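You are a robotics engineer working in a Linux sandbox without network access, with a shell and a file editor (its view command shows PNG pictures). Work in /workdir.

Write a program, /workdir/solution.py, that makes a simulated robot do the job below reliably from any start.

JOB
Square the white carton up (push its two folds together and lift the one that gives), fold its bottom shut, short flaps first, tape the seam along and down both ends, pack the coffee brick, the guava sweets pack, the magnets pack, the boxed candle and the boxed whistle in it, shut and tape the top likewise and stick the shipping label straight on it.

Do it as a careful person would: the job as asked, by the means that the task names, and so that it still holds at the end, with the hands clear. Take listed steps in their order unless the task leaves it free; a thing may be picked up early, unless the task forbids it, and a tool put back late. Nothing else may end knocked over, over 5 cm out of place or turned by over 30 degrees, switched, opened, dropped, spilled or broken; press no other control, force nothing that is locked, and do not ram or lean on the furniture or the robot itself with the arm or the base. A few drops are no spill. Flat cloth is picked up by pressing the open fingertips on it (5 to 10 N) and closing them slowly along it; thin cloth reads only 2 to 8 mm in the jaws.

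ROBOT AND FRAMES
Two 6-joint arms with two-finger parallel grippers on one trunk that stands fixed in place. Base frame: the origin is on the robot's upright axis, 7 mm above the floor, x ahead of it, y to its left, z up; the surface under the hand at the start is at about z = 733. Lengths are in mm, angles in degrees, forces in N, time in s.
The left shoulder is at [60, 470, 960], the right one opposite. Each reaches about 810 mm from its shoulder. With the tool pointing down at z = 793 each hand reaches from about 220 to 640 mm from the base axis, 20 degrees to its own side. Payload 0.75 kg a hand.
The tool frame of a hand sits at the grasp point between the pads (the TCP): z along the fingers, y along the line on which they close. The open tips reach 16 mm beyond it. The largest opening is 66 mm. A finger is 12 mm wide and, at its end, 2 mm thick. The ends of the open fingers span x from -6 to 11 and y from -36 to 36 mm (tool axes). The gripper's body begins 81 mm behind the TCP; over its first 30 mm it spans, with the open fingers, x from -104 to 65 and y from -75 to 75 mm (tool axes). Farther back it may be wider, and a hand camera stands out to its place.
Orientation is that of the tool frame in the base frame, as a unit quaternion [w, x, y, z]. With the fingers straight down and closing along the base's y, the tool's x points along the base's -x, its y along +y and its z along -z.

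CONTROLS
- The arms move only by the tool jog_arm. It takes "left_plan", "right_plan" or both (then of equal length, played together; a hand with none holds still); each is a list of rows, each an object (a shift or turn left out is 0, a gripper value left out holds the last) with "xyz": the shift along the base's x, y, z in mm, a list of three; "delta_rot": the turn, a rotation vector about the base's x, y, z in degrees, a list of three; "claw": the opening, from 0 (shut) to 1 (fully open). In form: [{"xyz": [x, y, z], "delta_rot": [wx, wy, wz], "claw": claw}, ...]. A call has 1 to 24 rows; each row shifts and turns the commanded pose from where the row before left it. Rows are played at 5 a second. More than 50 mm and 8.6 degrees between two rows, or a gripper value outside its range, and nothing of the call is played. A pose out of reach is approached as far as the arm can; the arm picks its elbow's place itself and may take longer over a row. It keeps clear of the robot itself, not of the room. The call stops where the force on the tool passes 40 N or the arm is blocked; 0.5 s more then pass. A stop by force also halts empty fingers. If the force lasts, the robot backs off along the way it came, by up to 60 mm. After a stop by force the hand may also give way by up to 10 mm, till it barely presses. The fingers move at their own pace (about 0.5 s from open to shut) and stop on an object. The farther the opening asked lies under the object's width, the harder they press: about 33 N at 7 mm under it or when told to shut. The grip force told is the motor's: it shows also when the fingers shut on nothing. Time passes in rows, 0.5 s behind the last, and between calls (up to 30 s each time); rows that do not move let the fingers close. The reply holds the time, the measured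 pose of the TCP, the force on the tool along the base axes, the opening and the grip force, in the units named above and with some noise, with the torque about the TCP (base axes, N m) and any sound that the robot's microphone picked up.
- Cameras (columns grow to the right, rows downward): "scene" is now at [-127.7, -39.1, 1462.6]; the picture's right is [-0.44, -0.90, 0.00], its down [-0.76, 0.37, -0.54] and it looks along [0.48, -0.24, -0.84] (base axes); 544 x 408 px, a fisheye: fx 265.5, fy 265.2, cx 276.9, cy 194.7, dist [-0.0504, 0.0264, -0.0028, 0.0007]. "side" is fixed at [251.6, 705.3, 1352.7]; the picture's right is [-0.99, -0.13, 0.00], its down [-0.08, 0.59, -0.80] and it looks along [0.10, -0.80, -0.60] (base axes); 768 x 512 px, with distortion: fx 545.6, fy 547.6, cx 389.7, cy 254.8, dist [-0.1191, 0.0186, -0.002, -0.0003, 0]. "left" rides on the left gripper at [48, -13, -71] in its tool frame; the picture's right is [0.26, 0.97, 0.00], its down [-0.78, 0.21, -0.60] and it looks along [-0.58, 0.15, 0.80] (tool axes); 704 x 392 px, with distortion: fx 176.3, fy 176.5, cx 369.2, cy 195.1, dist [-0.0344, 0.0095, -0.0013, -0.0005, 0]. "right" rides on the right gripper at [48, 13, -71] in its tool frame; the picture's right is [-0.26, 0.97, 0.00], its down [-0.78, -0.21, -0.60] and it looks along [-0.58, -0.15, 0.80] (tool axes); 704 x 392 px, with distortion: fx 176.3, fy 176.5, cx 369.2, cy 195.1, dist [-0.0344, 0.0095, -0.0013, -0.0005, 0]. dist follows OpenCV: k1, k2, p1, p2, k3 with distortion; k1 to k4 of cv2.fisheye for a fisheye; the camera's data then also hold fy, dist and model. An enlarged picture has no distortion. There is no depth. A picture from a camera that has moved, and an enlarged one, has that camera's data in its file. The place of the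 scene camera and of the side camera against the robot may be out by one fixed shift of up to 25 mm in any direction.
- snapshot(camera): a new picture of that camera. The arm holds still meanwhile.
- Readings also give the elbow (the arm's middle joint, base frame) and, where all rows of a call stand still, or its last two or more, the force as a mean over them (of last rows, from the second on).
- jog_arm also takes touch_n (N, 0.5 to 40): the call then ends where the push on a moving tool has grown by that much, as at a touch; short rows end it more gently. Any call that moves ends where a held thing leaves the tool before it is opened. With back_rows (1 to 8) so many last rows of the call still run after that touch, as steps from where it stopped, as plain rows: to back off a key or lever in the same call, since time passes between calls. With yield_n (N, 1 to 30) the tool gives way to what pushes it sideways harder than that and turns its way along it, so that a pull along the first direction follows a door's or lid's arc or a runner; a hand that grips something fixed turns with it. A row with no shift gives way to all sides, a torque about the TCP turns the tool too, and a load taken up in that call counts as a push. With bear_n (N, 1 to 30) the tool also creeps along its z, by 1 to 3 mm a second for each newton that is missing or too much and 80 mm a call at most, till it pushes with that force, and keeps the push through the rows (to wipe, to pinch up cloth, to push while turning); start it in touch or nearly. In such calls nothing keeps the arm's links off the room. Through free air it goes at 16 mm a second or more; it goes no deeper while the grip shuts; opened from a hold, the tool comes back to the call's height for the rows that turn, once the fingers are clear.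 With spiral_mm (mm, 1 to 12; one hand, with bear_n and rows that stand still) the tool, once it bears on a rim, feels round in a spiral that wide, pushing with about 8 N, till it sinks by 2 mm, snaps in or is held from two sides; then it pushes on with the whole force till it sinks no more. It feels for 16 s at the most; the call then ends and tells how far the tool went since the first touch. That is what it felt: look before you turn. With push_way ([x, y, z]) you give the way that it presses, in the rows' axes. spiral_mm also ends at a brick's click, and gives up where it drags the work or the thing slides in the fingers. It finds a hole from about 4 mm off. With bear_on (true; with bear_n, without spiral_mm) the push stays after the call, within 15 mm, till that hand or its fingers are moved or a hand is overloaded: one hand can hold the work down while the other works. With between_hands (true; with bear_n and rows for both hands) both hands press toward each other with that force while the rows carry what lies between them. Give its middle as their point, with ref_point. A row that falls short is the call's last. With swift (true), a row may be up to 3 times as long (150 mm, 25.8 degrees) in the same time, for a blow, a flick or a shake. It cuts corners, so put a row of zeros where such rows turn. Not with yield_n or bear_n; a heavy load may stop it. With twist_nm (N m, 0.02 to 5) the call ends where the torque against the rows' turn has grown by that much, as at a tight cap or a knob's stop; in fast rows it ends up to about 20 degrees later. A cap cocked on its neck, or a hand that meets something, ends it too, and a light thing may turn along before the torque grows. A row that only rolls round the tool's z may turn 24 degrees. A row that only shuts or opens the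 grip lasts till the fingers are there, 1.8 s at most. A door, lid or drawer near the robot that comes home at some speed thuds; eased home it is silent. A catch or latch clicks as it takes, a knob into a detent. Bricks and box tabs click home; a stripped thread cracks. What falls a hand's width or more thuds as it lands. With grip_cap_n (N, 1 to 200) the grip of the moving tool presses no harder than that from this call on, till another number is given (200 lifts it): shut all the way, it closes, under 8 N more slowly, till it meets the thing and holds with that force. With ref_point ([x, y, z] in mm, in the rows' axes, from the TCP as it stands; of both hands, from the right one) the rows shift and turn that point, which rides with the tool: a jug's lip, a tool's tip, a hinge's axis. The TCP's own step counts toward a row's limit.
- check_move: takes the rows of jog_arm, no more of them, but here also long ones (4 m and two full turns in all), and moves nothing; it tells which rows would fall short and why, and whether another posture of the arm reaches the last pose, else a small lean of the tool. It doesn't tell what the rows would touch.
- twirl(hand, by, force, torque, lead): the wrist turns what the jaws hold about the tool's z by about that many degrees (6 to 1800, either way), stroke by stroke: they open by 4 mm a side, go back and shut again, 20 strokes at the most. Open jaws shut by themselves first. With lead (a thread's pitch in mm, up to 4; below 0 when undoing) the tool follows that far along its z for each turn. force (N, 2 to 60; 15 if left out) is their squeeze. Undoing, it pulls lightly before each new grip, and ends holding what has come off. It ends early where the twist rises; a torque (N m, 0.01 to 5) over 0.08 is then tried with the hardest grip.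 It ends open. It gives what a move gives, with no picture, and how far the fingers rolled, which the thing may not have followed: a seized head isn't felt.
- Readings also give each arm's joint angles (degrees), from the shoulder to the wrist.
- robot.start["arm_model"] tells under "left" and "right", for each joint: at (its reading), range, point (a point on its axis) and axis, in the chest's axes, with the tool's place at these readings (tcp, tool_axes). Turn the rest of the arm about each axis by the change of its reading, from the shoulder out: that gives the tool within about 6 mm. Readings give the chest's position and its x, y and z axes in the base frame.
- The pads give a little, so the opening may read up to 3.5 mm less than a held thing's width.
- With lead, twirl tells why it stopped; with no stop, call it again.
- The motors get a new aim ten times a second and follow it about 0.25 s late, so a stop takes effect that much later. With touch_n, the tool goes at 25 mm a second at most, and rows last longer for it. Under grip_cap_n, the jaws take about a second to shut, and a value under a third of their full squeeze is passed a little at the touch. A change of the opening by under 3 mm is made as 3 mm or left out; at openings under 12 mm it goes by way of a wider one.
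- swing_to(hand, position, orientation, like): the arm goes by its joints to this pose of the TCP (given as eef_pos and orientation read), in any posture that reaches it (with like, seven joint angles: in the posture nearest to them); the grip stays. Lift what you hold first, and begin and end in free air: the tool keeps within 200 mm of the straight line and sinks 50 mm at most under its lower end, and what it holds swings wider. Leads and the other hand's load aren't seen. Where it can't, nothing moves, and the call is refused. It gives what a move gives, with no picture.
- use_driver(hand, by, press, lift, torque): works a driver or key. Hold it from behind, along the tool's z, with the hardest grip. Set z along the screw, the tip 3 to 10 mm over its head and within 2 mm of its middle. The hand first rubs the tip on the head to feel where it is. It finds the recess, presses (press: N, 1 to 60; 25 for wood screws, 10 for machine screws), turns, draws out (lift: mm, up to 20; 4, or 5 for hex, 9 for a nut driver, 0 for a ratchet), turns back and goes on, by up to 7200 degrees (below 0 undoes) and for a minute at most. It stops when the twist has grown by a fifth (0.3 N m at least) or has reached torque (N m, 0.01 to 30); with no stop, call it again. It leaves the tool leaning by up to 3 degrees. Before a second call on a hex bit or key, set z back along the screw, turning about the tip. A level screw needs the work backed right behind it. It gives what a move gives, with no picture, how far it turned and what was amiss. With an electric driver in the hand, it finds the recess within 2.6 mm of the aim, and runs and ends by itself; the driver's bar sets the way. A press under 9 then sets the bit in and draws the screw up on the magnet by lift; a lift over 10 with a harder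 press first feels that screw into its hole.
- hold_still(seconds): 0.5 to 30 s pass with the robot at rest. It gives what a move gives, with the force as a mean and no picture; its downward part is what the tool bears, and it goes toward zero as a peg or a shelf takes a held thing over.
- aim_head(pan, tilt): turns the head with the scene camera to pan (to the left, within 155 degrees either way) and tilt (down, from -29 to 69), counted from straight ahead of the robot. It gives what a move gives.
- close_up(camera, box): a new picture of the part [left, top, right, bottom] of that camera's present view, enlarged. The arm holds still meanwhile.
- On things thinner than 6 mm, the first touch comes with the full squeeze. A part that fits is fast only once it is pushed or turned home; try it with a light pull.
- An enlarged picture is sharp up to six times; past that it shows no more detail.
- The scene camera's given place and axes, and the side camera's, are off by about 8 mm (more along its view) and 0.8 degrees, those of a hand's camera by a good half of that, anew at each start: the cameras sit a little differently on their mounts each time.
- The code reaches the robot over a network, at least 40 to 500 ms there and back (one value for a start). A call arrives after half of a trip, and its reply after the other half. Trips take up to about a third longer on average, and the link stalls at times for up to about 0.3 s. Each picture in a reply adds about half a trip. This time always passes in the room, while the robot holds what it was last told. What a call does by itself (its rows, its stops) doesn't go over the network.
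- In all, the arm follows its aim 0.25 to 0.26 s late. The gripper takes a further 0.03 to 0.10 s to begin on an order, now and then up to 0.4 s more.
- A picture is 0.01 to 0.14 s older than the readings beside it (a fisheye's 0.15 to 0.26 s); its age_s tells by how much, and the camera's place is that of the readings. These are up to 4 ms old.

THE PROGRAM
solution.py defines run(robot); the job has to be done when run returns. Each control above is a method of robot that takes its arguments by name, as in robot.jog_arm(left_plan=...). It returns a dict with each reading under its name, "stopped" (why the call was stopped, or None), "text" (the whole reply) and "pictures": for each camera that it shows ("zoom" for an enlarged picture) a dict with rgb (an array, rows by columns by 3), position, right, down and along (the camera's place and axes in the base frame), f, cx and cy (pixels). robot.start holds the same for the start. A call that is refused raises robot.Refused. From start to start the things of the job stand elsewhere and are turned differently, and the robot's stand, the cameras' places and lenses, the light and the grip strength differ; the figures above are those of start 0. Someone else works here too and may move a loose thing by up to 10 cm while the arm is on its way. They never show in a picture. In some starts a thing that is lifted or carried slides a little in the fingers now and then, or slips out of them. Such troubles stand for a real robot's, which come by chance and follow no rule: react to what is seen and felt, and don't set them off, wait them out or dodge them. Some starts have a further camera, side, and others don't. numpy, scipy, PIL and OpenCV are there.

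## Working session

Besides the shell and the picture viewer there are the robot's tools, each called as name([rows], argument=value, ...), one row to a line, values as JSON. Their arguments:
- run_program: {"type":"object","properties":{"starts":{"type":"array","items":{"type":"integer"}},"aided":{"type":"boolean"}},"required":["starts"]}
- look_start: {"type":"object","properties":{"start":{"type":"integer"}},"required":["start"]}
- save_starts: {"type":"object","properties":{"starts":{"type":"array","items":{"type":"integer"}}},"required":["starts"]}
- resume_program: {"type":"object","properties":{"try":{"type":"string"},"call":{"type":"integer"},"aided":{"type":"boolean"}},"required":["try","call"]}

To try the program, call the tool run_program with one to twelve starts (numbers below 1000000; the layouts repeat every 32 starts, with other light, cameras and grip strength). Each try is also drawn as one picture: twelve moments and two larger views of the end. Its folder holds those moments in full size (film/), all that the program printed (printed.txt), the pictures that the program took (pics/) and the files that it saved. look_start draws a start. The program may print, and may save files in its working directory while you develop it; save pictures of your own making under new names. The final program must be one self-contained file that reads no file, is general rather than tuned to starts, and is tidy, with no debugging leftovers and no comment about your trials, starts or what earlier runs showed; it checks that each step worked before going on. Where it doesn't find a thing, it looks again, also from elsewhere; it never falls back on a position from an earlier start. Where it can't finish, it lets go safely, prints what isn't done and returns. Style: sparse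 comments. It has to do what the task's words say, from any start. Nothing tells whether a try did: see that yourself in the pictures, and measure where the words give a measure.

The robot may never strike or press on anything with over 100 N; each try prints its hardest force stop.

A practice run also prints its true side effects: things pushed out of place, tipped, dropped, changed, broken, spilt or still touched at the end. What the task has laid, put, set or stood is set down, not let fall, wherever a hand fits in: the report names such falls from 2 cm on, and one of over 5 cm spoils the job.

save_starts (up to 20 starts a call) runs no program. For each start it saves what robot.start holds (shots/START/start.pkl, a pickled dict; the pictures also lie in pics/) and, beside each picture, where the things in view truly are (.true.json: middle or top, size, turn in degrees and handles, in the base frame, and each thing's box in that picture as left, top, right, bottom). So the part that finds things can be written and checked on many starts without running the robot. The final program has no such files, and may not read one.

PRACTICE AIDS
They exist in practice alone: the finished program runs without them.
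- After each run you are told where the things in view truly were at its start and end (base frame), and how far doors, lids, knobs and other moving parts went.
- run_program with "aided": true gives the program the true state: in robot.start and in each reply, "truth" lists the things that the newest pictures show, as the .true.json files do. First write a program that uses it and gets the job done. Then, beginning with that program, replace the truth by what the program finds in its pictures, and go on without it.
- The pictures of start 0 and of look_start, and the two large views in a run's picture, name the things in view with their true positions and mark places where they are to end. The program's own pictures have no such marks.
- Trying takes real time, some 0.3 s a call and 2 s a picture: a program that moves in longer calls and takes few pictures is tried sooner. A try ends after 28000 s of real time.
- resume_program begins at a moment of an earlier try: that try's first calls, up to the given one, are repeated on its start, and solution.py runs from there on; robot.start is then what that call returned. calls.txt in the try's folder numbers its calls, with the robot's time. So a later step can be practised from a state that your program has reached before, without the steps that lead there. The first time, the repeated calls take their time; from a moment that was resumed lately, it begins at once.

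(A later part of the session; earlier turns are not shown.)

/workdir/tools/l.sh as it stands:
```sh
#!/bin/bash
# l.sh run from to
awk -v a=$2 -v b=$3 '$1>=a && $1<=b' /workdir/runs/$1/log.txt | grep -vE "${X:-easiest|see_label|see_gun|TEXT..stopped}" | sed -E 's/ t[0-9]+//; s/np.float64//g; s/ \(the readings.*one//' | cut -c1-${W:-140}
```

```bash
cd /workdir && cat src/r_tape.py
```

```text
# ---------------------------------------------------------------- taping

GUN_BOXES = [((-88, -17, 24), (128, 24, 48)), ((66, 0, 29), (176, 128, 58))]
GUN_SPHERES = np.array([(x, -17, 29, 20) for x in range(-140, -20, 22)]
                       + [(36 + 28 * cos(a), 8 + 28 * sin(a), 29, 33) for a in range(0, 360, 60)]
                       + [(141, -52, 15, 16), (141, -52, 43, 16), (110, -40, 29, 32)])
ROLLER = vec(141, -52, 29)
ROLLER_RADIUS = 12.0
DEEP_WIDTH = 19.5  # the fingers are hollow behind their pads


def handle_grip(x, z, slant=0):
    """The tool in the gun's frame (x to the roller, z up from its side plate)."""
    return pose([x, -17, z], ry(-slant) @ rx(180)) @ pose([-3.5, 0, -6.6])


TIP_GRIP, SAGGED_GRIP, DEEP_GRIP = handle_grip(-46, 17), handle_grip(-50, 16, 47), handle_grip(-65, -28)
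END_GRIP = fingertip([-120, -17, 36], np.eye(3))


def gun_spheres(*grips):
    return np.vstack([Arm.held] + [np.c_[apply(inv(grip), GUN_SPHERES[:, :3]), GUN_SPHERES[:, 3]] for grip in grips])


def hold_gun(arm, *grips):
    arm.held = gun_spheres(*grips)
    arm.load = (4, apply(inv(grips[0]), [20, -5, 25])) if grips else None


def way_to_handle(job, grip, height):
    """Joints high over a grip, and the poses from there down: ahead of the platform, as the gun needs it, and straight."""
    edge = apply(job.platform[0], job.platform[1] / 2)
    ahead = max(0, edge[0] + 135 - grip[0, 3])

    def way(lean):
        stations = (1.7, ahead, height), (1.2, ahead, 60), (1, ahead, 0), (1, 0, 0), (1.2, 0, 60)
        return [shifted(grip @ pose(R=rx(lean * k)), vec(x, 0, z)) for k, x, z in stations]

    (lean,), q = easiest(job.body.right, way, [(12, -12, 18, -18)], [], 50, enough=4)
    return q, *way(lean)


def gun_distance(job, T):
    return norm(offset(T, job.gun_home) * [1, 1, 1, 2, 2, 2]) + 10 * acos(T[2, 2])


def gun_rests(job):
    """Free places for the tape gun that are nearer to how it lay at first than it is now, the nearest first."""
    corners, boxes = np.vstack([solid.pieces[:, 0] for solid in GUN_SOLIDS]), job.room("tape gun")[1:]
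    spots = [job.gun_home[:2, 3], job.gun[:2, 3], *itertools.product(range(360, 600, 70), range(-500, 100, 90))]
    turns = [job.gun_home[:3, :3] @ rz(turn) @ rx(roll) for turn in range(0, 360, 45) for roll in (0, 30, -30, 90, -90)]
    rests = [pose([*spot, job.table + 5 - (corners @ R[2]).min()], R) for spot in spots for R in turns]
    for T in sorted(rests, key=partial(gun_distance, job)):
        centres = apply(T, GUN_SPHERES[:, :3])
        free = gaps(centres, GUN_SPHERES[:, 3], boxes).min() > 25 and job.inland(centres[6:]).min() > 10
        if (free or T is rests[0]) and gun_distance(job, T) < 0.8 * gun_distance(job, job.gun):
            yield T


def right_gun(job):
    """Takes a fallen tape gun by whichever faces of its handle a hand gets at, and lays it down in a better way."""
    body, boxes = job.body, job.room("tape gun")

    def grip(x, roll, slant, turn, lean=0):
        return pose([x, -17, 29], rx(roll + lean) @ ry(slant) @ rz(turn) @ rx(180)) @ pose([-3.5, 0, 0])

    def way(gun, *hold):
        T = gun @ grip(*hold)
        return [backed(T, 70), T, shifted(T, 170 * Z)]

    def plans():
        choices = (-60, -85), range(0, 360, 90), (0, -25, 25, -50, 50), (0, 180), (0, -15, 15)
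        roll_box = job.gun @ pose(GUN_BOXES[1][0]), vec(*GUN_BOXES[1][1])
        lifts = sorted(((np.abs(hold) @ [0.05, 0, 0.1, 0, 0.2] - min(score, 6), arm, hold, q) for arm in body.arms
                        for score, hold, q in ranked(arm, partial(way, job.gun), choices, boxes + [roll_box], 56) if score > -3), key=lambda lift: lift[0])
        for rest in gun_rests(job):
            for _, arm, hold, q in lifts[:40]:
                if any(score > -3 and q[4] * there[4] > 0 for score, _, there in ranked(arm, partial(way, rest, *hold[:4]), [], boxes, 44)):
                    yield rest, arm, hold, q
        raise Failed("no hand gets at the fallen tape gun")

    rest, arm, hold, q = next(plans())
    log("plan gun", arm.name, hold, ii(offset(job.gun_home, job.gun)), ii(offset(job.gun_home, rest)))
    job.park(body.other(arm))
    job.fly((arm, q, 56))
    before, at, over = way(job.see_gun(arm), *hold)
    body.line(arm, before, backed(at, 35), step=15)
    body.settle(arm)
    body.line(arm, at, step=6, learn=False)
    body.grip(arm, 0, grip_cap_n=200)
    if not 15 < arm.width < 40:
        raise Failed("the tape gun's handle is not in the fingers")
    T, job.gun = grip(*hold[:4]), None
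    arm.held = gun_spheres(T, T @ pose(R=ry(-47 * cos(hold[1] + hold[3]))))
    body.line(arm, over, step=10, learn=False)
    before, at, over = way(rest, *hold[:4])
    job.fly((arm, [over, at, before], None))
    with suppress(Failed):  # it may meet the table early
        body.line(arm, shifted(at, 35 * Z), step=7, learn=False)
        body.line(arm, shifted(at, 4 * Z), step=3, learn=False)
    body.play(Stroke(arm, [arm.aim] * 8, np.linspace(arm.width - 4, 46, 8)), learn=False)
    arm.held, job.gun = Arm.held, rest
    body.line(arm, before)


def ready_gun(job, within):
    left_at, now = job.gun, job.see_gun(anywhere=True)
    if left_at is not None and gun_distance(job, left_at) < 35 and job.lies_flat(now):
        job.gun_home = now @ inv(left_at) @ job.gun_home  # it belongs where someone else may have put it since
    for _ in range(5):
        if gun_distance(job, job.gun) < within:
            return
        right_gun(job)
        job.park()
        job.see_gun(*job.body.arms, anywhere=True)
        job.see_carton(anywhere=True)
    raise Failed("the tape gun does not lie where it was")


def pick_gun(job):
    body, right = job.body, job.body.right
    right.bends = (-1,)
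    job.fly((right, way_to_handle(job, job.gun @ TIP_GRIP, 230)[0], 50))
    _, high, low, clear, grip, over = way_to_handle(job, job.see_gun(right) @ TIP_GRIP, 230)
    body.line(right, over)
    body.line(right, shifted(grip, 12 * Z), step=12)
    body.settle(right)
    body.grip(right, 32)
    body.approach(right, grip, step=5)
    body.settle(right, within=6, tries=2)
    body.grip(right, 0, grip_cap_n=200)
    if not 17 < right.width < 36:
        raise Failed("the tape gun's handle is not in the fingers")
    hold_gun(right, SAGGED_GRIP, handle_grip(-48, 16, 24), TIP_GRIP)
    body.line(right, clear, low, high, step=12)


def pass_gun(job):
    """The fingertips alone let the gun twist, so the left hand holds it while the right takes it deeper."""
    body, (left, right) = job.body, job.body.arms
    gun = pose([290, min(job.carton[1, 3], -130) + 275, 1110], pointing(97, 0)) @ inv(DEEP_GRIP)
    job.fly((left, [backed(gun @ END_GRIP, 110), gun @ END_GRIP], OPENING), (right, [gun @ TIP_GRIP @ pose(R=ry(-11))], None))
    body.grip(right, 0, grip_cap_n=13)
    body.grip(right, 0, grip_cap_n=200)
    hold_gun(right, TIP_GRIP)
    body.line(right, gun @ TIP_GRIP)
    body.settle(left, right)
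    gun = right.pose @ inv(job.see_held_gun(right, TIP_GRIP, (0, 20, 40)))
    body.line(left, backed(gun @ END_GRIP, 45), gun @ END_GRIP, step=15)
    body.settle(left)
    body.grip(left, 0, grip_cap_n=200)
    if not 17 < left.width < 28:
        raise Failed("the left hand did not get the tape gun")
    hold_gun(left, END_GRIP)
    hold_gun(right)
    body.play(Stroke(left, [left.aim] * 3), Stroke(right, [right.aim] * 3, 55))


def take_gun_deep(job):
    body, (left, right) = job.body, job.body.arms
    for further in (0, 2, 4):
        gun = left.pose @ inv(job.see_held_gun(left, END_GRIP))
        way = [gun @ handle_grip(-73 - further, z) for z in (90, 10, -28)]  # past a post on the gun's side plate
        if norm(offset(right.pose, way[1])) > 60:
            job.fly((right, way, 50))
        body.line(right, *way[1:], step=8, width=42)
        body.settle(right, within=2.5, tries=2)
        body.grip(right, 28)
        body.line(right, gun @ DEEP_GRIP, step=5, learn=False)
        body.grip(right, 0, grip_cap_n=200)
        log("deep", right.width, ii(right.force))
        if 9 < right.width < 14 + further:
            break
        body.grip(right, 42)
    else:
        raise Failed("the right hand did not get the tape gun back")
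    hold_gun(left)
    hold_gun(right, DEEP_GRIP)
    body.play(Stroke(left, [left.aim] * 3, OPENING), Stroke(right, [right.aim] * 3))
    body.line(left, backed(left.target, 105))


def press_seam(job, course):
    """The open left hand comes down astride the seam, and slides the carton till the right hand can follow a course over its lid."""
    body, (left, right) = job.body, job.body.arms

    def burden(away, margin=7):
        path = right.track(through([right.target] + [shifted(job.lid, away) @ shifted(T, margin * X) for T in course]))
        return np.inf if path is None else max(right.burden(path[-1]), SAFE_BURDEN)

    def cost(away):
        room = min(distance_between(box, taping_area(job, place_of(job.carton) + away)) for box in job.fixtures())
        beyond_left = left.track(between(left.target, shifted(left.target, away + 30 * Z))) is None
        return burden(away) + max(10 - room, 0) / 20 + beyond_left + norm(away) / 400

    def at(z):
        between_edges = FLAP / 2 * (sin(job.upper[3]) - sin(job.upper[1]))
        return job.lid @ fingertip([60, between_edges * (z > 0), z], pointing(180, 58))

    job.fly((left, [at(95), at(0)], OPENING))
    job.see_carton()
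    body.line(left, at(80))
    body.settle(left)
    body.line(left, at(25), step=8, learn=False)
    body.line(left, at(0), step=6, push=pushing(-12 * Z))
    job.upper = np.full(4, 89.0 + sealed(job.upper))
    away = (job.places["work"] - place_of(job.carton)) * [1, 1, 0]
    away *= norm(away) > 25
    for _ in range(4):
        away = min((away - by * job.lid[:3, 0] for by in range(0, 90, 8)), key=cost)
        if norm(away) < 3:
            break
        start = left.pose
        body.line(left, shifted(left.target, away), step=6, push=pushing(4 * unit(away) - 12 * Z))
        job.carton, away = shifted(job.carton, (left.pose - start)[:3, 3]), 0 * away
    job.see_carton(left, by=fit_flaps)
    log("SLID", ii(place_of(job.carton) - job.places["work"]), burden(0, 0))
    if job.upper.min() < 75:
        raise Failed("a flap stands open beside the hand")
    if burden(0, margin=0) == np.inf:
        raise Failed("the tape gun does not reach along the seam")


def lay_tape(job):
    body, (left, right) = job.body, job.body.arms
    lid, grip, wall = moved_to(job.lid, job.places["work"]), DEEP_GRIP, HALF_LENGTH + BOARD / 2 + ROLLER_RADIUS

    def at(x, z, lean):
        return lid @ pose([x, 0, z], ry(lean) @ axes(Y, -X)) @ pose(-ROLLER) @ grip

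    def roll(*places, push=None, step=4):
        push = push and pushing(lid[:3, :3] @ vec(push[0], 0, push[1]), apply(inv(grip), ROLLER))
        heard = body.line(right, *[at(*place) for place in places], step=step, push=push, learn=False)
        trace_gun(job, grip)
        return heard

    def corner(head, pitch, turn, z=0):
        return job.lid @ fingertip([100, -62, z], pointing(head, pitch, turn))

    def sight():
        """Under a load the handle rocks about its length, so that turn is not made up for."""
        body.settle(right, tries=3)
        with suppress(Failed):
            seen = job.see_held_gun(right, grip)
            return pose(ROLLER, rx(1 - offset(DEEP_GRIP, seen)[3])) @ pose(-ROLLER) @ seen
        return grip

    course = [(-wall - 50, 90, -15), (-wall - 15, -55, -20), (-wall, 25, 0), (100, 12, 10), (wall + 12, 22, 40), (wall + 6, -12, 50)]
    job.fly((right, [at(*place) for place in course], None))
    press_seam(job, [inv(lid) @ at(*place) for place in course])
    lid = job.lid
    roll((-wall - 35, 40, -20), (-wall - 25, -55, -20), step=15)
    for force in (7, 9, 12):
        grip = sight()
        roll((-wall - 2, -55, -20))
        if "rip" in roll(*[(-wall + 8, -55, -20)] * 4, (-wall + 8, -22, -20), push=(force, 0)):
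            break
        roll((-wall - 25, -22, -20), (-wall - 25, -55, -20), step=8)
    else:
        raise Failed("the tape does not stick to the carton")
    on_the_way = roll((-wall + 8, -8, -20), push=(force, 0))
    on_the_way += roll((-wall - 4, 0, -20), (-wall - 2, 28, -10), (-106, 26, 5), step=6)
    grip = sight()
    roll((-106, 12, 5), step=3)
    for force in 7, 10, 13:
        roll(*[(-106, 12, 5)] * 3, push=(0, -force))
        if right.force[2] > 3:
            break
    on_the_way += roll((-35, 12, 5), push=(0, -force), step=5)
    body.line(left, shifted(left.target, lid[:3, :3] @ vec(40, 0, 50)))
    sweep = right.track(through([right.target] + [at(*place) for place in course[3:]], 40, 14))
    choice, q = easiest(left, lambda *c: [corner(*c, 30), corner(*c)], [(100, 115, 130, 145), (20, 35), (-40, 0)],
                        job.room("carton"), 0, [arm_spheres(right, q, 20) for q in sweep],
                        carton_boxes(job.carton, job.upper, job.lower))
    job.fly((left, q, 0))
    body.line(left, corner(*choice), step=6, learn=False)
    body.play(stroke(left, [corner(*choice)] * 2, push=pushing(-12 * Z)))
    on_the_way += roll((100, 12, 10), (120, 12, 20), push=(0, -force), step=7)
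    lid = lid @ pose(-5 * Y)  # on this wall the gun twists toward the robot
    roll((120, 22, 20), *course[4:], step=6)
    heard, x = "", wall
    while heard.count("rip") < 2 and "snap" not in heard and x > wall - 20:  # no harder than it takes, or the gun twists off the seam
        rips = heard.count("rip")
        heard += roll((x, -12, 50), (x, -18 - 24 * rips, 50), push=(-4, 0), step=3)
        x -= 3 if heard.count("rip") == rips else 2
    for lean, force in (50, 3), (38, 4), (28, 5), (28, 9), (18, 9):
        if "snap" not in heard:
            heard += roll((x, -42, lean), push=(-force, 0))
    roll((wall + 25, -42, 30), (wall + 25, 70, 10), step=10)
    body.line(left, corner(*choice, 40))
    if "snap" in on_the_way:
        raise Failed("the tape tore")


def return_gun(job):
    body, right = job.body, job.body.right
    if body.left.load:
        take_gun_deep(job)
    if not right.load:
        return
    grip = job.gun_home @ DEEP_GRIP
    q, high, low, clear, down, over = way_to_handle(job, shifted(grip, (job.table + TIP + 4 - grip[2, 3]) * Z), 200)
    hold_gun(right, DEEP_GRIP, handle_grip(-65, -28, 25) if right.width < DEEP_WIDTH else SAGGED_GRIP)
    job.fly((right, q, None))
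    body.line(right, low, shifted(clear, 20 * Z), step=9)
    hold_gun(right)
    job.gun, right.bends = job.gun_home, Arm.bends
    with suppress(Failed):  # it may meet the table early
        body.line(right, clear, down, step=4, learn=False)
    body.play(Stroke(right, [right.aim] * 16, np.repeat([13, 16, 19, 22, 25, 28, 36, 44], 2)), learn=False)
    body.line(right, over, high)
    job.see_gun(anywhere=True)


def face_ends(job):
    def facing(arm, roll, aside):
        return [job.lid @ pose(HALF_LENGTH * arm.side * X, rz(aside)) @ pose([108 * arm.side, 0, 80], pointing(90 + 90 * arm.side, 50, roll))]

    choices = (0, 90, 180, -90), (0, 25, -25)
    job.fly(*[(a, easiest(a, partial(facing, a), choices, job.room(), OPENING)[1], OPENING) for a in job.body.arms])


def seam_is_taped(job):
    """Even where it glares, tape is browner than the board beside it."""
    job.see_carton()
    pictures = [job.look(camera, "tape", apply(job.lid, box_corners([290, 130, 120]))) for camera in CAMERAS]
    stretches = [((x, 0, 1), (x + 14, 0, 1)) for x in np.linspace(-114, 100, 12)]
    stretches += [((x, 0, z), (x, 0, z - 18)) for x in (-HALF_LENGTH - 4, HALF_LENGTH + 4) for z in (-12, -32)]

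    def contrast(picture, stretch):
        points = apply(job.lid, np.linspace(*stretch, 6)[:, None] + np.outer([-10, 10, -44, 44], rz(-job.skew) @ Y))
        red, _, blue = np.float32(picture.sample(points)).T
        brown = np.median((red - blue) / (red + blue + 20), 1)
        return (brown[:2].mean() - brown[2:].mean()) * (picture.hidden(points + 8 * Z).mean() < 0.3)

    trace_tape(job, pictures, [[contrast(picture, stretch) for stretch in stretches] for picture in pictures])
    covered = [max(contrast(picture, stretch) for picture in pictures) > 0.15 for stretch in stretches]
    if all(covered[:-4]):
        job.upper = np.full(4, 90.0)
    return all(covered)
```

```bash
cd /workdir && W=170 tools/l.sh 120_start132 185 260
```

```text
187 see_carton 95/104 at (326 -108 111) err (0 -1 0 1) skew 3 (89 43 90 48) W88 B[89 89 45 47] T[0? 0? 0? 2?]
197 see_carton 85/104 at (343 -149 111) err (0 -1 0 0) skew 3 (89 89 89 90) W88 B[90 90 90 90] T[0 0? 0? 2?]
197 SLID (18 -39 -1) 9.10
198 aim (-161 0 -55) read (-161 1 -56) true (-159 5 -51) F (-1 -1 -1) 11.20 (0 1 0)
202 see_held_gun 95/110 roller err (3 -5 -6) slid (0 -4 -2 -2 0 -1) 11.20
203 aim (-138 0 -55) read (-140 0 -54) true (-134 4 -49) F (-4 -6 -8) 11.20 (0 1 0)
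204 TEXT ['heard: rip, rip']
204 aim (-128 0 -22) read (-131 3 -25) true (-134 6 -26) F (-6 -1 -11) 12.40 (0 1 0)
205 TEXT ['heard: rip']
205 aim (-128 0 -8) read (-131 2 -13) true (-134 6 -13) F (-8 -1 -10) 12.40 (0 1 0)
207 aim (-106 0 26) read (-106 1 25) true (-99 7 27) F (-4 5 -6) 11.20 (0 1 0)
210 see_held_gun 82/97 roller err (3 -3 -3) slid (-2 -2 0 -3 0 1) 11.20
211 aim (-106 0 12) read (-105 -2 14) true (-100 1 18) F (0 0 0) 11.20 (0 0 0)
212 TEXT ['heard: rip']
212 aim (-106 0 12) read (-104 1 8) true (-101 7 11) F (1 -3 5) 11.20 (0 0 0)
213 TEXT ['heard: rip, rip']
213 aim (-35 0 12) read (-39 1 9) true (-34 7 12) F (-6 3 2) 11.20 (0 0 0)
218 TEXT ['heard: rip, rip, rip, rip']
219 TEXT ['heard: rip']
219 aim (120 0 12) read (116 -2 13) true (121 7 11) F (-7 4 2) 11.20 (-1 3 0)
221 aim (142 -5 -12) read (143 -6 -9) true (146 2 -12) F (-9 4 -3) 11.20 (-1 3 0)
222 TEXT ['heard: rip']
222 aim (136 -5 -18) read (133 -5 -18) true (141 3 -25) F (0 1 -3) 11.20 (0 2 0)
223 TEXT ['heard: rip']
223 aim (134 -5 -42) read (133 -6 -37) true (139 1 -43) F (7 -1 -1) 11.20 (0 2 0)
224 aim (132 -5 -42) read (133 -5 -44) true (138 3 -50) F (14 -6 -6) 11.20 (0 2 0)
225 TEXT ['heard: snap']
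225 aim (132 -5 -42) read (134 -5 -47) true (140 4 -51) F (14 -4 -8) 11.20 (-1 2 0)
226 aim (161 -5 70) read (163 -6 68) true (171 2 66) F (2 -1 -8) 11.20 (-1 2 0)
231 TEXT ['stopped in row 15 (right hand): the force on the tool passed its limit at 44 N']
231 TROUBLE a move was stopped in row 15 (right hand): the force on the tool passed its limit at 44 N tape_seam:2703>return_gun:2257>line:394>move:333
235 see_carton 60/79 at (352 -143 112) err (-1 -1 1 1) skew 4 (89 89 89 90) W88 B[90 90 90 90] T[0? 0? 0? 1?]
237 see_carton 62/79 at (352 -143 112) err (-1 -1 1 1) skew 4 (89 89 89 90) W88 B[90? 90 90 90] T[0? 0? -6 8]
239 see_thing 42/51 coffee br (0 -0 -0; -1.1) (55 36)
240 see_thing 51/51 guava swe (0 -0 -0; -0.0) (50 30)
241 see_thing 48/48 boxed can (-0 -0 -0; -0.5) (40 38)
242 see_thing 36/36 boxed whi (-0 0 -0; 0.8) (45 34)
243 see_thing 38/39 magnets p (0 1 -0; 0.4) (50 24)
245 TEXT ['stopped in row 16 (right hand): the force on the tool passed its limit at 41 N']
245 TROUBLE a move was stopped in row 16 (right hand): the force on the tool passed its limit at 41 N tape_seam:2703>return_gun:2257>line:394>move:333
247 see_carton 60/79 at (360 -140 112) err (-1 -1 1 0) skew 3 (89 89 89 90) W88 B[90? 90 90 90] T[0? 0? -9 10]
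248 see_carton 60/79 at (360 -140 112) err (-1 -1 1 1) skew 3 (88 88 89 90) W88 B[90? 90 90 90] T[0? 0? -9 9]
250 see_thing 43/51 coffee br (0 -0 -0; -1.0) (55 36)
251 see_thing 51/51 guava swe (0 -0 -0; -0.0) (50 30)
252 see_thing 48/48 boxed can (0 -0 -0; -0.5) (40 38)
253 see_thing 36/36 boxed whi (0 0 -0; 0.8) (45 34)
254 see_thing 37/39 magnets p (0 1 -0; 0.4) (50 24)
256 TEXT ['stopped in row 16 (right hand): the force on the tool passed its limit at 40 N']
256 TROUBLE a move was stopped in row 16 (right hand): the force on the tool passed its limit at 40 N tape_seam:2703>return_gun:2257>line:394>move:333
258 see_carton 59/79 at (370 -134 113) err (-1 -1 1 0) skew 4 (89 88 89 90) W88 B[90? 90 90 90] T[0? 0? -10 9]
259 see_carton 67/88 at (371 -134 113) err (0 -1 1 0) skew 3 (88 56 89 92) W88 B[90? 90 90 90] T[0? 0? -10 9]
```

View /workdir/runs/120_start132/film.png

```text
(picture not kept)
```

```bash
cd /workdir && cat src/l_places.py src/u_main.py && grep -n "see_gun\|plan" runs/120_start132/log.txt | head | cut -c1-200
```

```text
# ---------------------------------------------------------------- where the work is done

TAPING_SHIFT = vec(6, -20, 0)


def patch(job, place, length, depth, middle=(0, 0)):
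    """A box on the table, around or beside the carton's place (x, y, heading)."""
    return carton_pose(*place[:2], job.table + 15, place[2]) @ pose([*middle, 0]), vec(length, depth, 400)


def distance_between(box, boxes):
    T, size = box
    grid = [np.linspace(-s / 2, s / 2, int(s / 12) + 2) for s in size[:2]]
    return gaps(apply(T, list(itertools.product(*grid, [0]))), 0, boxes).min()


def squaring_area(job, place):
    """What the flat carton sweeps on its way to a place, and the room for the fingers at its folds."""
    return ([patch(job, at, 420, 274) for at in np.linspace(place_of(job.carton), place, 4)[1:-1]]
            + [patch(job, place, 440, 294), patch(job, place, 540, 80, (-10, 0))])


def taping_area(job, place):
    return [patch(job, place, 250, 180), patch(job, place, 110, 80, (-175, 0))]


def choose_places(job):
    """The arms serve the carton only near these places; of them the ones with most room are taken."""
    fixtures = job.fixtures()

    def footing(place, length, depth):
        T, size = patch(job, place, length, depth)
        return min(job.inland(apply(T, box_corners(size))).min(), 0)

    def for_squaring(place):
        area = squaring_area(job, place)
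        room = min(distance_between(box, area) for box in fixtures)
        moves = sum(distance_between(box, area) < 0 for box in job.things.values())
        return min(room, 8) + 2 * min(room, 0) + footing(place, 480, 40) - 3 * moves - distance_from(job.carton, place) / 25

    def for_work(place):
        room = min(distance_between(box, taping_area(job, place)) for box in fixtures)
        return min(room, 30) + min(room, 12) + footing(place, 220, 150) - abs(place[0] - 365) / 8 - abs(place[1] + 140) / 5

    def for_packing(place):
        room = min(distance_between(box, [patch(job, place, 250, 180)]) for box in fixtures)
        return min(room, 60) + footing(place, 240, 200) - abs(place[0] - 335) / 5

    grid = itertools.product
    job.places = {
        "squaring": max([(least + more, y, head) for (least, head), more, y in
                         grid([(378, 74), (366, 78), (384, 82), (404, 86)], (0, 15, 30, 50), range(-160, 21, 20))], key=for_squaring),
        "work": max([(x, y, 108 + (y + 140) / 7) for x, y in grid(range(315, 396, 10), range(-170, -104, 10))], key=for_work),
        "packing": max([(x, 15 + (x - 335) * 0.6, 97) for x in range(315, 396, 10)], key=for_packing)}
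# ---------------------------------------------------------------- the job


def survey(job):
    job.survey()
    choose_places(job)


def open_carton(job):
    if lying(job.carton) and (abs(job.skew) > 12 or max(job.upper[0], job.lower[0]) < 20):
        bring(job, slide_carton, job.places["squaring"], 16)
        square_up(job)


def stand_up(job):
    open_carton(job)
    if lying(job.carton):
        lift_carton(job, job.places["work"])


def shut_flaps(job):
    work = job.places["work"]
    if job.lower.any() and job.upper.max() < 15:
        bring(job, drag_open_carton, work, 14)
    if job.upper.min() < CREASED:
        return_gun(job)
        bring(job, lift_carton, work, 32)
        fold_flaps(job)
    if distance_from(job.carton, work + TAPING_SHIFT) > 55:
        return_gun(job)
        bring(job, slide_carton, work, 22)


def tape_seam(job):
    left, right = job.body.arms
    if not job.tape_laid:
        if not job.gun_held:
            ready_gun(job, 70)
        shut_flaps(job)
        if not job.gun_held:
            pick_gun(job)
        if right.load and right.width > DEEP_WIDTH:
            pass_gun(job)
        if left.load:
            take_gun_deep(job)
        lay_tape(job)
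        job.tape_laid = True
    return_gun(job)
    face_ends(job)
    taped, job.tape_laid = seam_is_taped(job), False
    if not taped:
        raise Failed("the tape does not cover the seam and both ends")


def fill(job):
    """What only the right hand reaches is packed with the carton on that side."""
    for place in "packing", "work", "packing":
        if left_to_pack(job):
            bring(job, drag_open_carton, job.places[place], 35)
        for _ in range(15):
            if not (left_to_pack(job) and pack_one(job)):
                break
    if left_to_pack(job):
        raise Failed(f"no hand can take the {left_to_pack(job)[0]} to the carton")


def stick_label(job):
    if job.label_grip is None:
        take_label(job)
    if not job.label_laid:
        lay_label(job)
    press_label(job)
    job.park()
    if abs(heading(job.see_stuck_label()[:3, 0])) > 12:
        raise Failed("the label is not straight")


def tidy_up(job):
    return_gun(job)
    ready_gun(job, 35)
    job.park()


STEPS = {"find the things": survey, "make room": make_room, "square the carton up": open_carton, "stand it up": stand_up,
         "fold its bottom shut": shut_flaps, "tape its bottom": tape_seam, "turn it over": turn_over, "pack it": fill,
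         "fold its top shut": shut_flaps, "tape its top": tape_seam, "stick the label on": stick_label, "put the tape gun back": tidy_up}


def let_go(job):
    """Frees the hands that hold nothing aloft, and backs them off."""
    body = job.body
    body.call("hold_still", seconds=1)
    for arm in body.arms:
        if arm.opening > 0 or arm.width < 6 and (job.label_grip is None or job.label_laid):
            arm.held, arm.load, arm.bends = Arm.held, None, Arm.bends
        if not len(arm.held) and joint_distance(arm.aim, PARKED) > 10:
            body.grip(arm, 55 if 1 < arm.width < 6 else min(arm.width + 12, OPENING))
            any(succeeds(partial(body.line, arm, T, step=12)) for T in (backed(arm.target, 60), shifted(arm.target, 60 * Z)))


def recover(job):
    let_go(job)
    with suppress(Failed):
        job.see_carton(by=fit_flaps)
    if job.carried and len(job.carried[1].held):
        put(job, *job.carried, job.things[job.carried[0]][0], 70)
    job.carried = None
    job.park()
    job.look_round()


def attempt(job, step, tries=12):
    for k in range(tries):
        try:
            if k:
                recover(job)
            return step(job)
        except Failed as trouble:
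            log("TROUBLE", trouble, where(trouble))
            if k == tries - 1:
                raise trouble


def give_up(job):
    for action in (recover, return_gun, let_go, Job.park):
        succeeds(partial(action, job))


def run(robot):
    job, to_do = None, list(STEPS)
    try:
        body = Body(robot)
        job = Job(body, calibrate(body))
        while to_do:
            attempt(job, STEPS[to_do[0]])
            del to_do[0]
    except Failed as trouble:
        if job:
            give_up(job)
        print(f"Not done: {', '.join(to_do)} ({trouble}).")
5:39 t64 see_gun 122/132 (1 -1 0; 0.3)
12:44 t64 plan {'squaring': (404, 20, 86), 'work': (325, -110, 112.28571428571429), 'packing': (335, 15.0, 97)}
14:45 t79 plan left []
16:46 t81 plan slide [('left', 14, ((404, 20, 86), np.float64(136.0), 225, -10)), ('right', 14, ((404, 20, 86), np.float64(-136.0), 315, -10))]
48:147 t284 see_gun 83/92 (-1 1 -0; 0.4)
50:150 t287 see_gun 137/149 (-0 1 -1; 0.5)
```

```bash
cd /workdir && cat src/m_job.py
```

```text
# ---------------------------------------------------------------- what is known of the work

CAMERAS = "scene", "left", "right"


class Job:
    def __init__(self, body, table):
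        self.body, self.table = body, table
        self.top = self.carton = self.gun = self.gun_home = self.label = self.label_grip = self.carried = None
        self.skew, self.upper, self.lower = FLAT, np.zeros(4), np.zeros(4)
        self.things, self.packed, self.places = {}, {}, {}
        self.platform, self.leaflet, self.overview, self.missed = PLATFORM, [], [], []
        self.tape_laid = self.label_laid = False

    @property
    def lid(self):
        """The frame of the shut upper face: x to the left end, y toward the robot."""
        return self.carton @ pose([0, 0, HALF_HEIGHT + BOARD / 2])

    @property
    def gun_held(self):
        return any(arm.load for arm in self.body.arms)

    def furniture(self):
        return [(pose([600, 0, self.table - 50]), vec(1200, 2000, 100)), self.platform, *ARM_BASES]

    def fixtures(self, *without):
        boxes = list(self.leaflet)
        if self.label is not None and "label" not in without:
            boxes.append((self.label @ pose([14, 0, -37]), vec(144, 120, 76)))
        if self.gun is not None and not self.gun_held and "tape gun" not in without:
            boxes += [(self.gun @ pose(middle), vec(*size)) for middle, size in GUN_BOXES]
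        return boxes

    def room(self, *without):
        boxes = self.furniture() + self.fixtures(*without) + [box for name, box in self.things.items() if name not in without]
        if self.carton is not None and "carton" not in without:
            boxes += carton_boxes(self.carton, self.upper, self.lower, self.skew)
        return boxes

    def inland(self, points):
        """How far these points lie within the table's edge."""
        return (self.top[1] / 2 - np.abs(apply(inv(self.top[0]), points)[..., :2])).min(-1)

    def fly(self, *goals, without=()):
        """Takes arms to (arm, joints or the poses to follow next, opening) through free air."""
        goals = [(arm, entry(arm, to) if isinstance(to, list) else to, width) for arm, to, width in goals]
        for arm, q, _ in goals:
            if q is None:
                raise Failed(f"the {arm.name} arm does not reach")
        self.overview = []
        travel(self.body, self.room(*without), *goals)

    def park(self, *arms):
        away = [(arm, PARKED, OPENING) for arm in arms or self.body.arms if joint_distance(arm.aim, PARKED) > 10 and not len(arm.held)]
        if away:
            self.fly(*away)

    def look(self, camera, name=None, points=None):
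        """A picture, enlarged around the points if they are far, with all that may hide the named thing in it."""
        body = self.body
        wide = points is None or camera != "scene" and norm(points.mean(0) - getattr(body, camera).pose[:3, 3]) < 180
        picture = body.snapshot(camera) if wide else body.close_up(camera, points)
        picture.balanced = np.float32(picture.rgb * body.balance[camera])
        centres, radii = zip(*[arm_spheres(arm, arm.q, arm.width, bare=True) for arm in body.arms])
        picture.spheres = np.hstack(centres)[0], np.hstack(radii)
        picture.boxes = [(self.platform[0], self.platform[1] + 4)] + (self.room(name)[2:] if name else [])
        return picture

    def whole_table(self):
        self.overview = self.overview or [self.look("scene", None, part + self.table * Z) for part in TABLE_PARTS]
        return self.overview

    def likely(self, name, height, outlines, turns, pictures):
        plan = Plan(self.table + height, cell=4.0)
        alike = [box for other, box in self.things.items() if other != name and THINGS[other][1] in outlines]
        free = np.minimum(self.inland(plan.points) + 25, gaps(plan.points, 0, self.fixtures(name) + alike)) > 12
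        return candidates(pictures, plan, outlines, turns, 3, free)

    def seek(self, name, span, refine, expected, guesses=None, hands=(), solids=None):
        """What refine(pictures, pose) finds at the expected pose, or else at one of the guesses for the whole table.

        Given its solids, the thing is also sought as it might have fallen."""
        def closely(T, cameras, least=23, refine=refine, span=span):
            result = refine([self.look(camera, name, apply(T, span)) for camera in cameras], T)
            if sure(*result[-2:], least):
                yield result

        def sightings():
            if expected is not None:
                yield from closely(expected, ["scene"] + [arm.name for arm in hands], 14)
            for cameras in (CAMERAS[:1], CAMERAS) if guesses else ():
                self.park()
                pictures = self.whole_table() + [self.look(camera) for camera in cameras[1:]]
                for T in guesses(pictures) + [expected] * (expected is not None):
                    yield from closely(T, cameras)
            if guesses and solids:
                fallen = partial(fit_fallen, solids=solids, table=self.table, rests=self.room(name))
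                for T in self.likely(name, 25, {solids[0].colour: circle(0, 0, 30)}, [0], pictures):
                    yield from closely(T, CAMERAS, refine=fallen, span=box_corners([2.2, 2.2, 0.6]) * span.max())

        fair = []
        for *state, found, seen in sightings():
            fair.append((found / seen, state))
            if found > 0.64 * seen:
                break
        if not fair:
            raise Failed(f"the {name} is not to be seen")
        return max(fair, key=lambda sighting: sighting[0])[1]

    def see_carton(self, *hands, anywhere=False, by=fit_carton):
        def refine(pictures, C):
            return by(pictures, C, *shape)

        def guesses(pictures):
            if self.carton is None:
                outline = {"white": rectangle((414, 270))}
                return [T @ pose(R=rx(-90)) for T in self.likely("carton", 7, outline, range(45, 136, 5), pictures)]
            C, *shape[:], _, _ = search_carton(pictures, self.carton, self.skew, self.upper, self.lower)
            return [C]

        if self.carton is not None:
            self.carton, self.skew, self.upper, self.lower = seated(self.table, self.carton, self.skew, self.upper, self.lower)
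        shape = [self.skew, self.upper, self.lower]
        boxes = carton_boxes(np.eye(4), self.upper, self.lower, self.skew)
        if anywhere or by is not fit_carton:
            boxes += carton_boxes(np.eye(4), skew=50 * anywhere)
        span = np.vstack([apply(T, box_corners(size + 50)) for T, size in boxes])
        self.carton, self.skew, self.upper, self.lower = self.seek("carton", span, refine, self.carton, anywhere and guesses, hands)
        return self.carton

    def see_gun(self, *hands, anywhere=False):
        def guesses(pictures):
            parts = {"red": rectangle((136, 40), (-88, -17)), "not wood": circle(36, 8, 64)}
            return [shifted(T, -32 * Z) for T in self.likely("tape gun", 32, parts, range(0, 360, 10), pictures)]

        def refine(pictures, T):
            if self.lies_flat(T):
                return fit_pose(pictures, levelled(T, self.table), GUN_SOLIDS, on_table(12, 6))
            return fit_pose(pictures, T, GUN_SOLIDS, [6] * 6)

        self.gun, = self.seek("tape gun", GUN_SPAN, refine, self.gun, anywhere and guesses, hands, GUN_SOLIDS)
        return self.gun

    def lies_flat(self, T, height=0):
        return norm(offset(T, levelled(T, self.table + height))) < 12

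    def see_label(self, *hands, anywhere=False):
        def guesses(pictures):
            feeder = {"black": rectangle((200, 140))}
            return [T @ pose([-20, 0, 37]) for T in self.likely("label", 38, feeder, range(-60, 61, 10), pictures)]

        refine = partial(fit_pose, solids=LABEL_SOLIDS, spread=on_table(14, 10))
        self.label, = self.seek("label", box_corners([220, 190, 0]), refine, self.label, anywhere and guesses, hands)
        return self.label

    def see_thing(self, name, *hands, anywhere=False):
        place, size = self.things.get(name, (None, vec(*THINGS[name][0])))
        solids = [block(size, THINGS[name][1], piece=12)]

        def refine(pictures, T):
            ground = levelled(T, self.table + 10 * self.over_carton(T))
            either = size[2] > size[1] + 5 or anywhere and size[1] > size[2] + 5
            sides = [pose(size[2] / 2 * Z), pose(size[1] / 2 * Z, rx(90))][:1 + either]
            fits = [fit_pose(pictures, ground @ pose(R=rz(turn)) @ side, solids, on_table(10, 14), inv(side))
                    for side in sides for turn in (0, -35, 35, 90)[:1 + 3 * anywhere]]
            if not self.lies_flat(T, size[2] / 2):
                fits.append(fit_pose(pictures, T, solids, [6] * 6))
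            return max(fits, key=lambda fit: merit(fit) - fit[0][2, 3] / 6 + min(lowest([(fit[0], size)]), self.table - 5))

        guesses = partial(self.likely, name, size[2] / 2, {solids[0].colour: rectangle(size + 20)}, range(0, 180, 15))
        if anywhere and place is not None and place[2, 2] < cos(12):  # one picture does not tell how a thing leans
            place = None
        T, = self.seek(name, box_corners([180, 180, 40]), refine, place, anywhere and guesses, hands, solids)
        self.things[name] = face_up(T, size)
        return self.things[name]

    def shows_colour(self, name, arm):
        """Whether a thing is where it was put, for places too dark and narrow to see its edges."""
        place, size = self.things[name]
        pictures = [self.look(camera, name, apply(place, box_corners(size + 80))) for camera in ("scene", arm.name)]
        shown, seen = colour_at(pictures, apply(place, Plan(size[2] / 2, -size[:2] / 2, size[:2] / 2).points), THINGS[name][1])
        return shown.sum() >= 0.08 * seen.sum()

    def over_carton(self, T, margin=0):
        extent = (207, np.inf, 135) if self.skew > 75 else (HALF_LENGTH, HALF_WIDTH, HALF_HEIGHT)
        return np.all(np.abs(apply(inv(self.carton), T[:3, 3])) + margin < extent)

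    def see_held(self, name, arm, grip):
        """The grip that the hand truly has on a thing."""
        size = self.things[name][1]
        askew = np.clip(3 * (arm.width - size[1]), 1.5, 14)
        refine = partial(fit_pose, solids=[block(size, THINGS[name][1], piece=12)], spread=(7, 1.5, 6, askew, 12, askew), pivot=grip)
        T, = self.seek(name, box_corners(size + 70), refine, arm.pose @ inv(grip), hands=[arm])
        return inv(T) @ arm.pose

    def see_held_gun(self, arm, grip, sags=(0,)):
        def refine(pictures, T):
            pivot = grip @ pose([3.5, 0, 6.6])
            return best_fit(fit_pose(pictures, T @ pivot @ pose(R=ry(-sag)) @ inv(pivot), GUN_SOLIDS, (6, 6, 6, 3, 6, 4), pivot)
                            for sag in sags)

        T, = self.seek("tape gun", GUN_SPAN, refine, arm.pose @ inv(grip))
        return inv(T) @ arm.pose

    def see_held_label(self):
        """Finds the grip on the label as it will be once that lies flat."""
        pinch, right, grip = pose(LABEL_PINCH), self.body.right, self.label_grip

        def refine(pictures, hanging):
            def model(x, droop=LABEL_DROOP):
                return [right.pose @ inv(grip) @ pinch @ pose(x[:3], rz(x[3]) @ ry(droop + x[4]) @ rx(x[5])) @ inv(pinch)]
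            x, found, seen = fit(pictures, LABEL_SOLIDS, model, (5, 10, 2, 8, 8, 2))
            return model(x * [1, 1, 0, 1, 0, 0], 0)[0], found, seen

        T, = self.seek("label", box_corners([170, 150, 70]) - 35 * Z, refine, right.pose @ inv(grip))
        self.label_grip = inv(T) @ right.pose
        return self.label_grip

    def see_stuck_label(self):
        refine = partial(fit_pose, solids=LABEL_SOLIDS, spread=on_table(10, 8))
        T, = self.seek("label", box_corners([220, 190, 0]), refine, self.lid @ pose(LABEL_SPOT + Z))
        return inv(self.lid) @ T

    def survey(self):
        wide = self.look("scene")
        self.platform = find_platform(self.whole_table())
        self.top = find_table(wide, self.table)
        self.leaflet = find_leaflet(wide, self.top[0])
        for see in self.sightings():
            see(anywhere=True)
        self.gun_home = self.gun

    def sightings(self):
        yield partial(self.see_carton, by=fit_flaps)
        if self.label_grip is None:
            yield self.see_label
        if not self.gun_held:
            yield self.see_gun
        yield from [partial(self.see_thing, name) for name in THINGS if name not in self.packed]

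    def look_round(self):
        """What is hidden is taken to lie where it was last seen."""
        for see in self.sightings():
            with suppress(Failed):
                see(anywhere=True)
```

```bash
cd /workdir && cat tools/fromck.py; ls runs/120_start132 | head -30; cat src/e_room.py
```

```text
# exec; job=ck('101_start87','room') gives a job on the fake robot
exec(open('/workdir/tools/dryall.py').read().split("def one")[0])
def ck(run,name):
    global SPY
    SPY=Fake(); SPY.T={}; _LOG.clear(); st=loads(open(sorted(glob.glob(f'/workdir/runs/{run}/ck_{name}_*'))[0],'rb').read())
    while len(st)!=3 or not hasattr(st[1],'things'): st=next(s for s in st if isinstance(s,tuple))
    real=st[1]; job=mk(int(run.split('start')[1])%32)
    vars(job).update({k:v for k,v in vars(real).items() if k!='body'})
    for a,r in zip(job.body.arms,real.body.arms): a.error=r.error
    job.body.call('x'); return job
calls.txt
ck_fold1_146.pkl
ck_room_46.pkl
ck_square_94.pkl
ck_stand_108.pkl
ck_survey_45.pkl
film
film.png
kp_0032_calib.pkl
kp_0037_see_carton.pkl
kp_0038_see_label.pkl
kp_0039_see_gun.pkl
kp_0040_see_thing.pkl
kp_0041_see_thing.pkl
kp_0042_see_thing.pkl
kp_0043_see_thing.pkl
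kp_0044_see_thing.pkl
kp_0048_see_carton.pkl
kp_0059_see_carton.pkl
kp_0061_see_carton.pkl
kp_0085_see_carton.pkl
kp_0091_see_carton.pkl
kp_0093_see_carton.pkl
kp_0101_see_carton.pkl
kp_0107_see_carton.pkl
kp_0111_see_carton.pkl
kp_0119_see_carton.pkl
kp_0126_see_carton.pkl
kp_0136_see_carton.pkl
kp_0145_see_carton.pkl
# ---------------------------------------------------------------- shapes and free paths

FINGER = np.array([(3.3 - 3.3 * k + s * (2.5 + 13.5 * k), 1 + 15 * k, 14 - 64 * k, 2.2 + 8.3 * k)
                   for k in (0, 0.1, 0.22, 0.38, 0.56, 0.77, 1) for s in (-1, 1)] + [(-9, 17, -68, 12), (9, 17, -68, 12)])
PALM = np.array([(0, y, -90, 19) for y in (-62, -38, -13, 13, 38, 62)]
                + [(-12, 0, -115, 33), (-52, 0, -128, 18), (-89, 0, -119, 30), (0, 0, -160, 36), (0, 0, -200, 40)])
LENS = np.array([(53, -13, -85, 13), (32, -8, -88, 9)])
PLATFORM = (pose([-70, 0, 803]), vec(500, 1400, 60))
ARM_BASES = [(pose([60, y, 873]), vec(180, 180, 80)) for y in (-470, 470)]


def arm_spheres(arm, q, width, bare=False):
    """Centres and radii of spheres that cover the arm, its hand and what it holds, for each row of joints."""
    _, elbow, _, wrist, T = arm.chain(np.atleast_2d(q))
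    finger = FINGER + [0, width / 2, 0, 0]
    hand = np.vstack([finger, finger * [1, -1, 1, 1], PALM, LENS * [1, arm.side, 1, 1], Arm.held if bare else arm.held])
    links = np.r_[np.linspace(wrist, elbow, 8)[1:], np.linspace(elbow, arm.shoulder, 6)[1:4]].swapaxes(0, 1)
    centres = hand[:, :3] @ T[:, :3, :3].swapaxes(1, 2) + T[:, None, :3, 3]
    return np.hstack([centres, links]), np.r_[hand[:, 3], [38] * 4, [50] * 6]


def gaps(centres, radii, boxes):
    """Distance of each sphere from the nearest box (pose, size), as far as it matters."""
    points, least = centres.reshape(-1, 3), np.full(centres.size // 3, 110.0)
    for T, size in boxes:
        near = ((points - T[:3, 3]) ** 2) @ np.ones(3) < (norm(size) / 2 + 110) ** 2
        d = np.abs(T[:3, :3].T @ (points[near] - T[:3, 3]).T) - size[:, None] / 2
        least[near] = np.minimum(least[near], norm(np.maximum(d, 0), axis=0) + np.minimum(d.max(0), 0))
    return least.reshape(centres.shape[:-1]) - radii


def lowest(boxes):
    return min(apply(T, box_corners(size))[:, 2].min() for T, size in boxes)


def gap_between(a, b):
    """The least distance of two sets of spheres, row by row."""
    squares = (a[0] ** 2).sum(2)[:, :, None] + (b[0] ** 2).sum(2)[:, None] - 2 * a[0] @ b[0].swapaxes(1, 2)
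    return (np.sqrt(np.abs(squares)) - a[1][:, None] - b[1]).min((1, 2))


HALF_LENGTH, HALF_WIDTH, HALF_HEIGHT, FLAP, BOARD = 122.0, 87.0, 50.5, 86.5, 4.0


def hinge(k, end=1, skew=0):
    """Frame of a flap's hinge in the carton's (x along, z to the upper end): x out of the wall, z along the unfolded flap.

    Flaps 0 and 2 are the short ones. The carton is square at a skew of 0 and flat at 88."""
    if k % 2:
        wall = pose((2 - k) * (rz(-skew) @ vec(0, HALF_WIDTH - 2, 0) + 2 * Y), rz(90 * k))
    else:
        wall = pose((1 - k) * HALF_LENGTH * X, rz(90 * k - skew))
    return wall @ pose(R=rx(90 - 90 * end)) @ pose((HALF_HEIGHT if k % 2 else HALF_HEIGHT - BOARD) * Z)


def carton_boxes(C, upper=(0, 0, 0, 0), lower=(0, 0, 0, 0), skew=0):
    boxes = []
    for k in range(4):
        span = 2 * (HALF_LENGTH if k % 2 else HALF_WIDTH)
        top = hinge(k, 1, skew)
        boxes.append((C @ top @ pose(-top[2, 3] * Z), vec(BOARD, span + BOARD, 2 * top[2, 3])))
        for end, folds in ((1, upper), (-1, lower)):
            boxes.append((C @ hinge(k, end, skew) @ pose(R=ry(-folds[k])) @ pose(FLAP / 2 * Z), vec(BOARD, span - 10, FLAP)))
    return boxes


def pointing(head, pitch, roll=0):
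    """Tool axes for fingers that point along a heading and down by a pitch; unrolled, the small camera is below."""
    return rz(head) @ ry(90 + pitch) @ rz(roll)


def fingertip(point, R, y=0.0):
    return pose(point, R) @ pose([-3.3, -y, -TIP])


def backed(T, by):
    return T @ pose([0, 0, -by])


def from_above(T, height):
    return [shifted(T, height * Z), T]


def joint_distance(a, b):
    return norm((a - b) * vec(1.3, 1.3, 1.2, 0.8, 0.8, 0.7), axis=-1)


def free_path(arm, goal, boxes, other, width, margin):
    """Corners of a path by the joints that keeps clear of the boxes and of the other arm's spheres."""

    def clearance(q):
        spheres = arm_spheres(arm, q, width)
        return np.minimum(gaps(*spheres, boxes).min(1), gap_between(spheres, other) - 20)

    def clear(a, b):
        line = np.array(joint_line(a, b, 2))
        needed = np.minimum(margin, np.min([c - 3 + joint_distance(line, end) for end, c in ends], 0))
        return all(np.all(clearance(line[::k]) > needed[::k]) for k in (8, 1))

    def near(q):
        if random.random() < 0.5:
            return q + random.normal(size=6) * vec(15, 12, 15, 30, 25, 30) + random.random() * (PARKED - q) * [0.5, 1, 1, 0, 0, 0]
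        T = arm.forward(q)
        away = random.uniform(0, 130) * Z - random.uniform(0, 110) * T[:3, 2] + random.normal(size=3) * 12
        path = arm.track(between(T, shifted(T, away)), q)
        return q if path is None else path[-1]

    def straightened(path):
        corners = [path[0]]
        while len(path) > 1:
            path = path[next(i for i in range(len(path) - 1, 0, -1) if i == 1 or clear(path[0], path[i])):]
            corners.append(path[0])
        return np.array(corners)

    random = np.random.default_rng(0)
    ends = [(q, clearance(q)) for q in (arm.aim, goal)]
    if clear(arm.aim, goal):
        return [goal]
    trees, paths = ([[arm.aim]], [[goal]]), []
    for k in range(600):
        mine, theirs = trees[k % 2], trees[1 - k % 2]
        path = mine[random.integers(len(mine))]
        q = near(path[-1])
        if arm.allows(q) and max(q[4] * np.sign(end[4]) for end, _ in ends) > 20 and clear(path[-1], q):
            mine.append(path + [q])
            nearest = sorted(theirs, key=lambda p: joint_distance(p[-1], q))[:3]
            paths += [straightened((mine[-1] + rest[::-1])[::1 - 2 * (k % 2)]) for rest in nearest if clear(q, rest[-1])][:1]
        if len(paths) > (7 if len(arm.held) else 1):
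            break
    return list(min(paths, key=lambda p: joint_distance(p[1:], p[:-1]).sum())[1:]) if paths else None


def travel(body, boxes, *goals):
    """Takes arms to (arm, joints, opening) through free air, together where they do not meet."""
    for margin, order in itertools.product((25, 15, 8), (goals, goals[::-1])[:len(goals)]):
        at = {a: (a.aim, a.width) for a in body.arms}
        strokes = []
        for arm, goal, width in order:
            widest = max(arm.width, width or 0)
            corners = free_path(arm, goal, boxes, arm_spheres(body.other(arm), *at[body.other(arm)]), widest, margin)
            if corners is None:
                break
            rows = [q for a, b in zip([arm.aim] + corners, corners) for q in joint_line(a, b, 4.5 if arm.load else 6.5) + [b]]
            late = np.linspace(-1, 2, len(rows)) > 0
            strokes.append(Stroke(arm, rows, None if width is None else np.where(late, width, arm.opening)))
            at[arm] = goal, widest
        else:
            break
    else:
        raise Failed("no free way for the " + " and ".join(g[0].name for g in goals) + " arm")
    flips = any(s.arm.aim[4] * q[4] < 0 for s in strokes for q in s.joints)
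    if len(strokes) == 2 and not flips and all(
            gap_between(*[arm_spheres(s.arm, s.joints[min(i, len(s.joints) - 1)], OPENING) for s in strokes])[0] > 50
            for i in range(max(len(s.joints) for s in strokes))):
        body.play(*strokes)
        return
    for s in strokes:
        bends = [np.sign(q[4]) * (abs(q[4]) > 14 or q is s.joints[-1]) for q in s.joints]
        for bend, rows in itertools.groupby(range(len(bends)), bends.__getitem__):
            rows = list(rows)
            if bend * s.arm.aim[4] < 0:
                body.swing(s.arm, s.joints[rows[0]])
            if bend:
                body.play(Stroke(s.arm, [s.joints[i] for i in rows], None if s.widths is None else s.widths[rows]))


def entry(arm, poses):
    """Joints at the first of these poses from which the arm can follow them all, or None."""
    path = [poses[0]] + through(poses)
    tracks = [np.array(t) for t in (arm.track(path, q) for q in arm.postures(poses[0])) if t is not None]

    def cost(t):
        return joint_distance(t[0], arm.aim) + 20 * max(0, np.abs(t[:, [3, 5]]).max() - 155)

    return min(tracks, key=cost)[0] if tracks else None


def ease(arm, joints, boxes, width, others=(), touching=()):
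    """Scores a path: clear of boxes, the other arm's spheres, the joints' limits and the straight wrist.

    The fingertips may meet the `touching` boxes."""
    some = joints[np.unique(np.linspace(0, len(joints) - 1, 9).astype(int))]
    centres, radii = arm_spheres(arm, some, width)
    clear = min(15, gaps(centres, radii, boxes).min(), gaps(centres[:, radii > 8], radii[radii > 8], touching).min(),
                *[gap_between((centres, radii), other).min() - 5 for other in others])
    if gaps(centres, radii, [PLATFORM]).min() < 30:  # the robot keeps off its platform by the motors' readings
        clear = min(clear, gaps(*arm_spheres(arm, some - arm.error, width, bare=True), [PLATFORM]).min() - 5)
    read = joints - arm.error
    room = np.minimum(read - JOINT_MIN - [0, 0, 5, 0, 0, 0], JOINT_MAX - read).min()
    straight = np.abs(joints[:, 4]).min()
    return (clear + 0.6 * min(room - 12, 0) + 0.6 * min(straight - 22, 0) - 3 * (joints[0, 4] * arm.aim[4] < 0)
            - 0.01 * joint_distance(joints[0], arm.aim))


def ranked(arm, plan, choices, *surroundings, **more):
    """Score, arguments and first joints of each way to follow the poses that plan() gives, the easiest first."""
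    found = []
    for choice in itertools.product(*choices):
        poses = plan(*choice)
        for q in arm.postures(poses[0]):
            joints = arm.track([poses[0]] + through(poses, 50, 12), q)
            if joints is not None:
                found.append((ease(arm, joints, *surroundings, **more), choice, q))
    return sorted(found, key=lambda f: -f[0])


def easiest(arm, plan, choices, *surroundings, enough=np.inf):
    """Of ways that are easy enough, the one with the smallest arguments is taken."""
    found = ranked(arm, plan, choices, *surroundings)
    if not found:
        raise Failed(f"the {arm.name} arm does not reach")
    score, choice, q = max(found, key=lambda way: (min(way[0], enough), -norm(way[1])))
    log("easiest", arm.name, choice, score, ii(q), worst(arm, arm.track(plan(*choice)[:1] + through(plan(*choice), 50, 12), q), *surroundings[:2]))
    return choice, q
```

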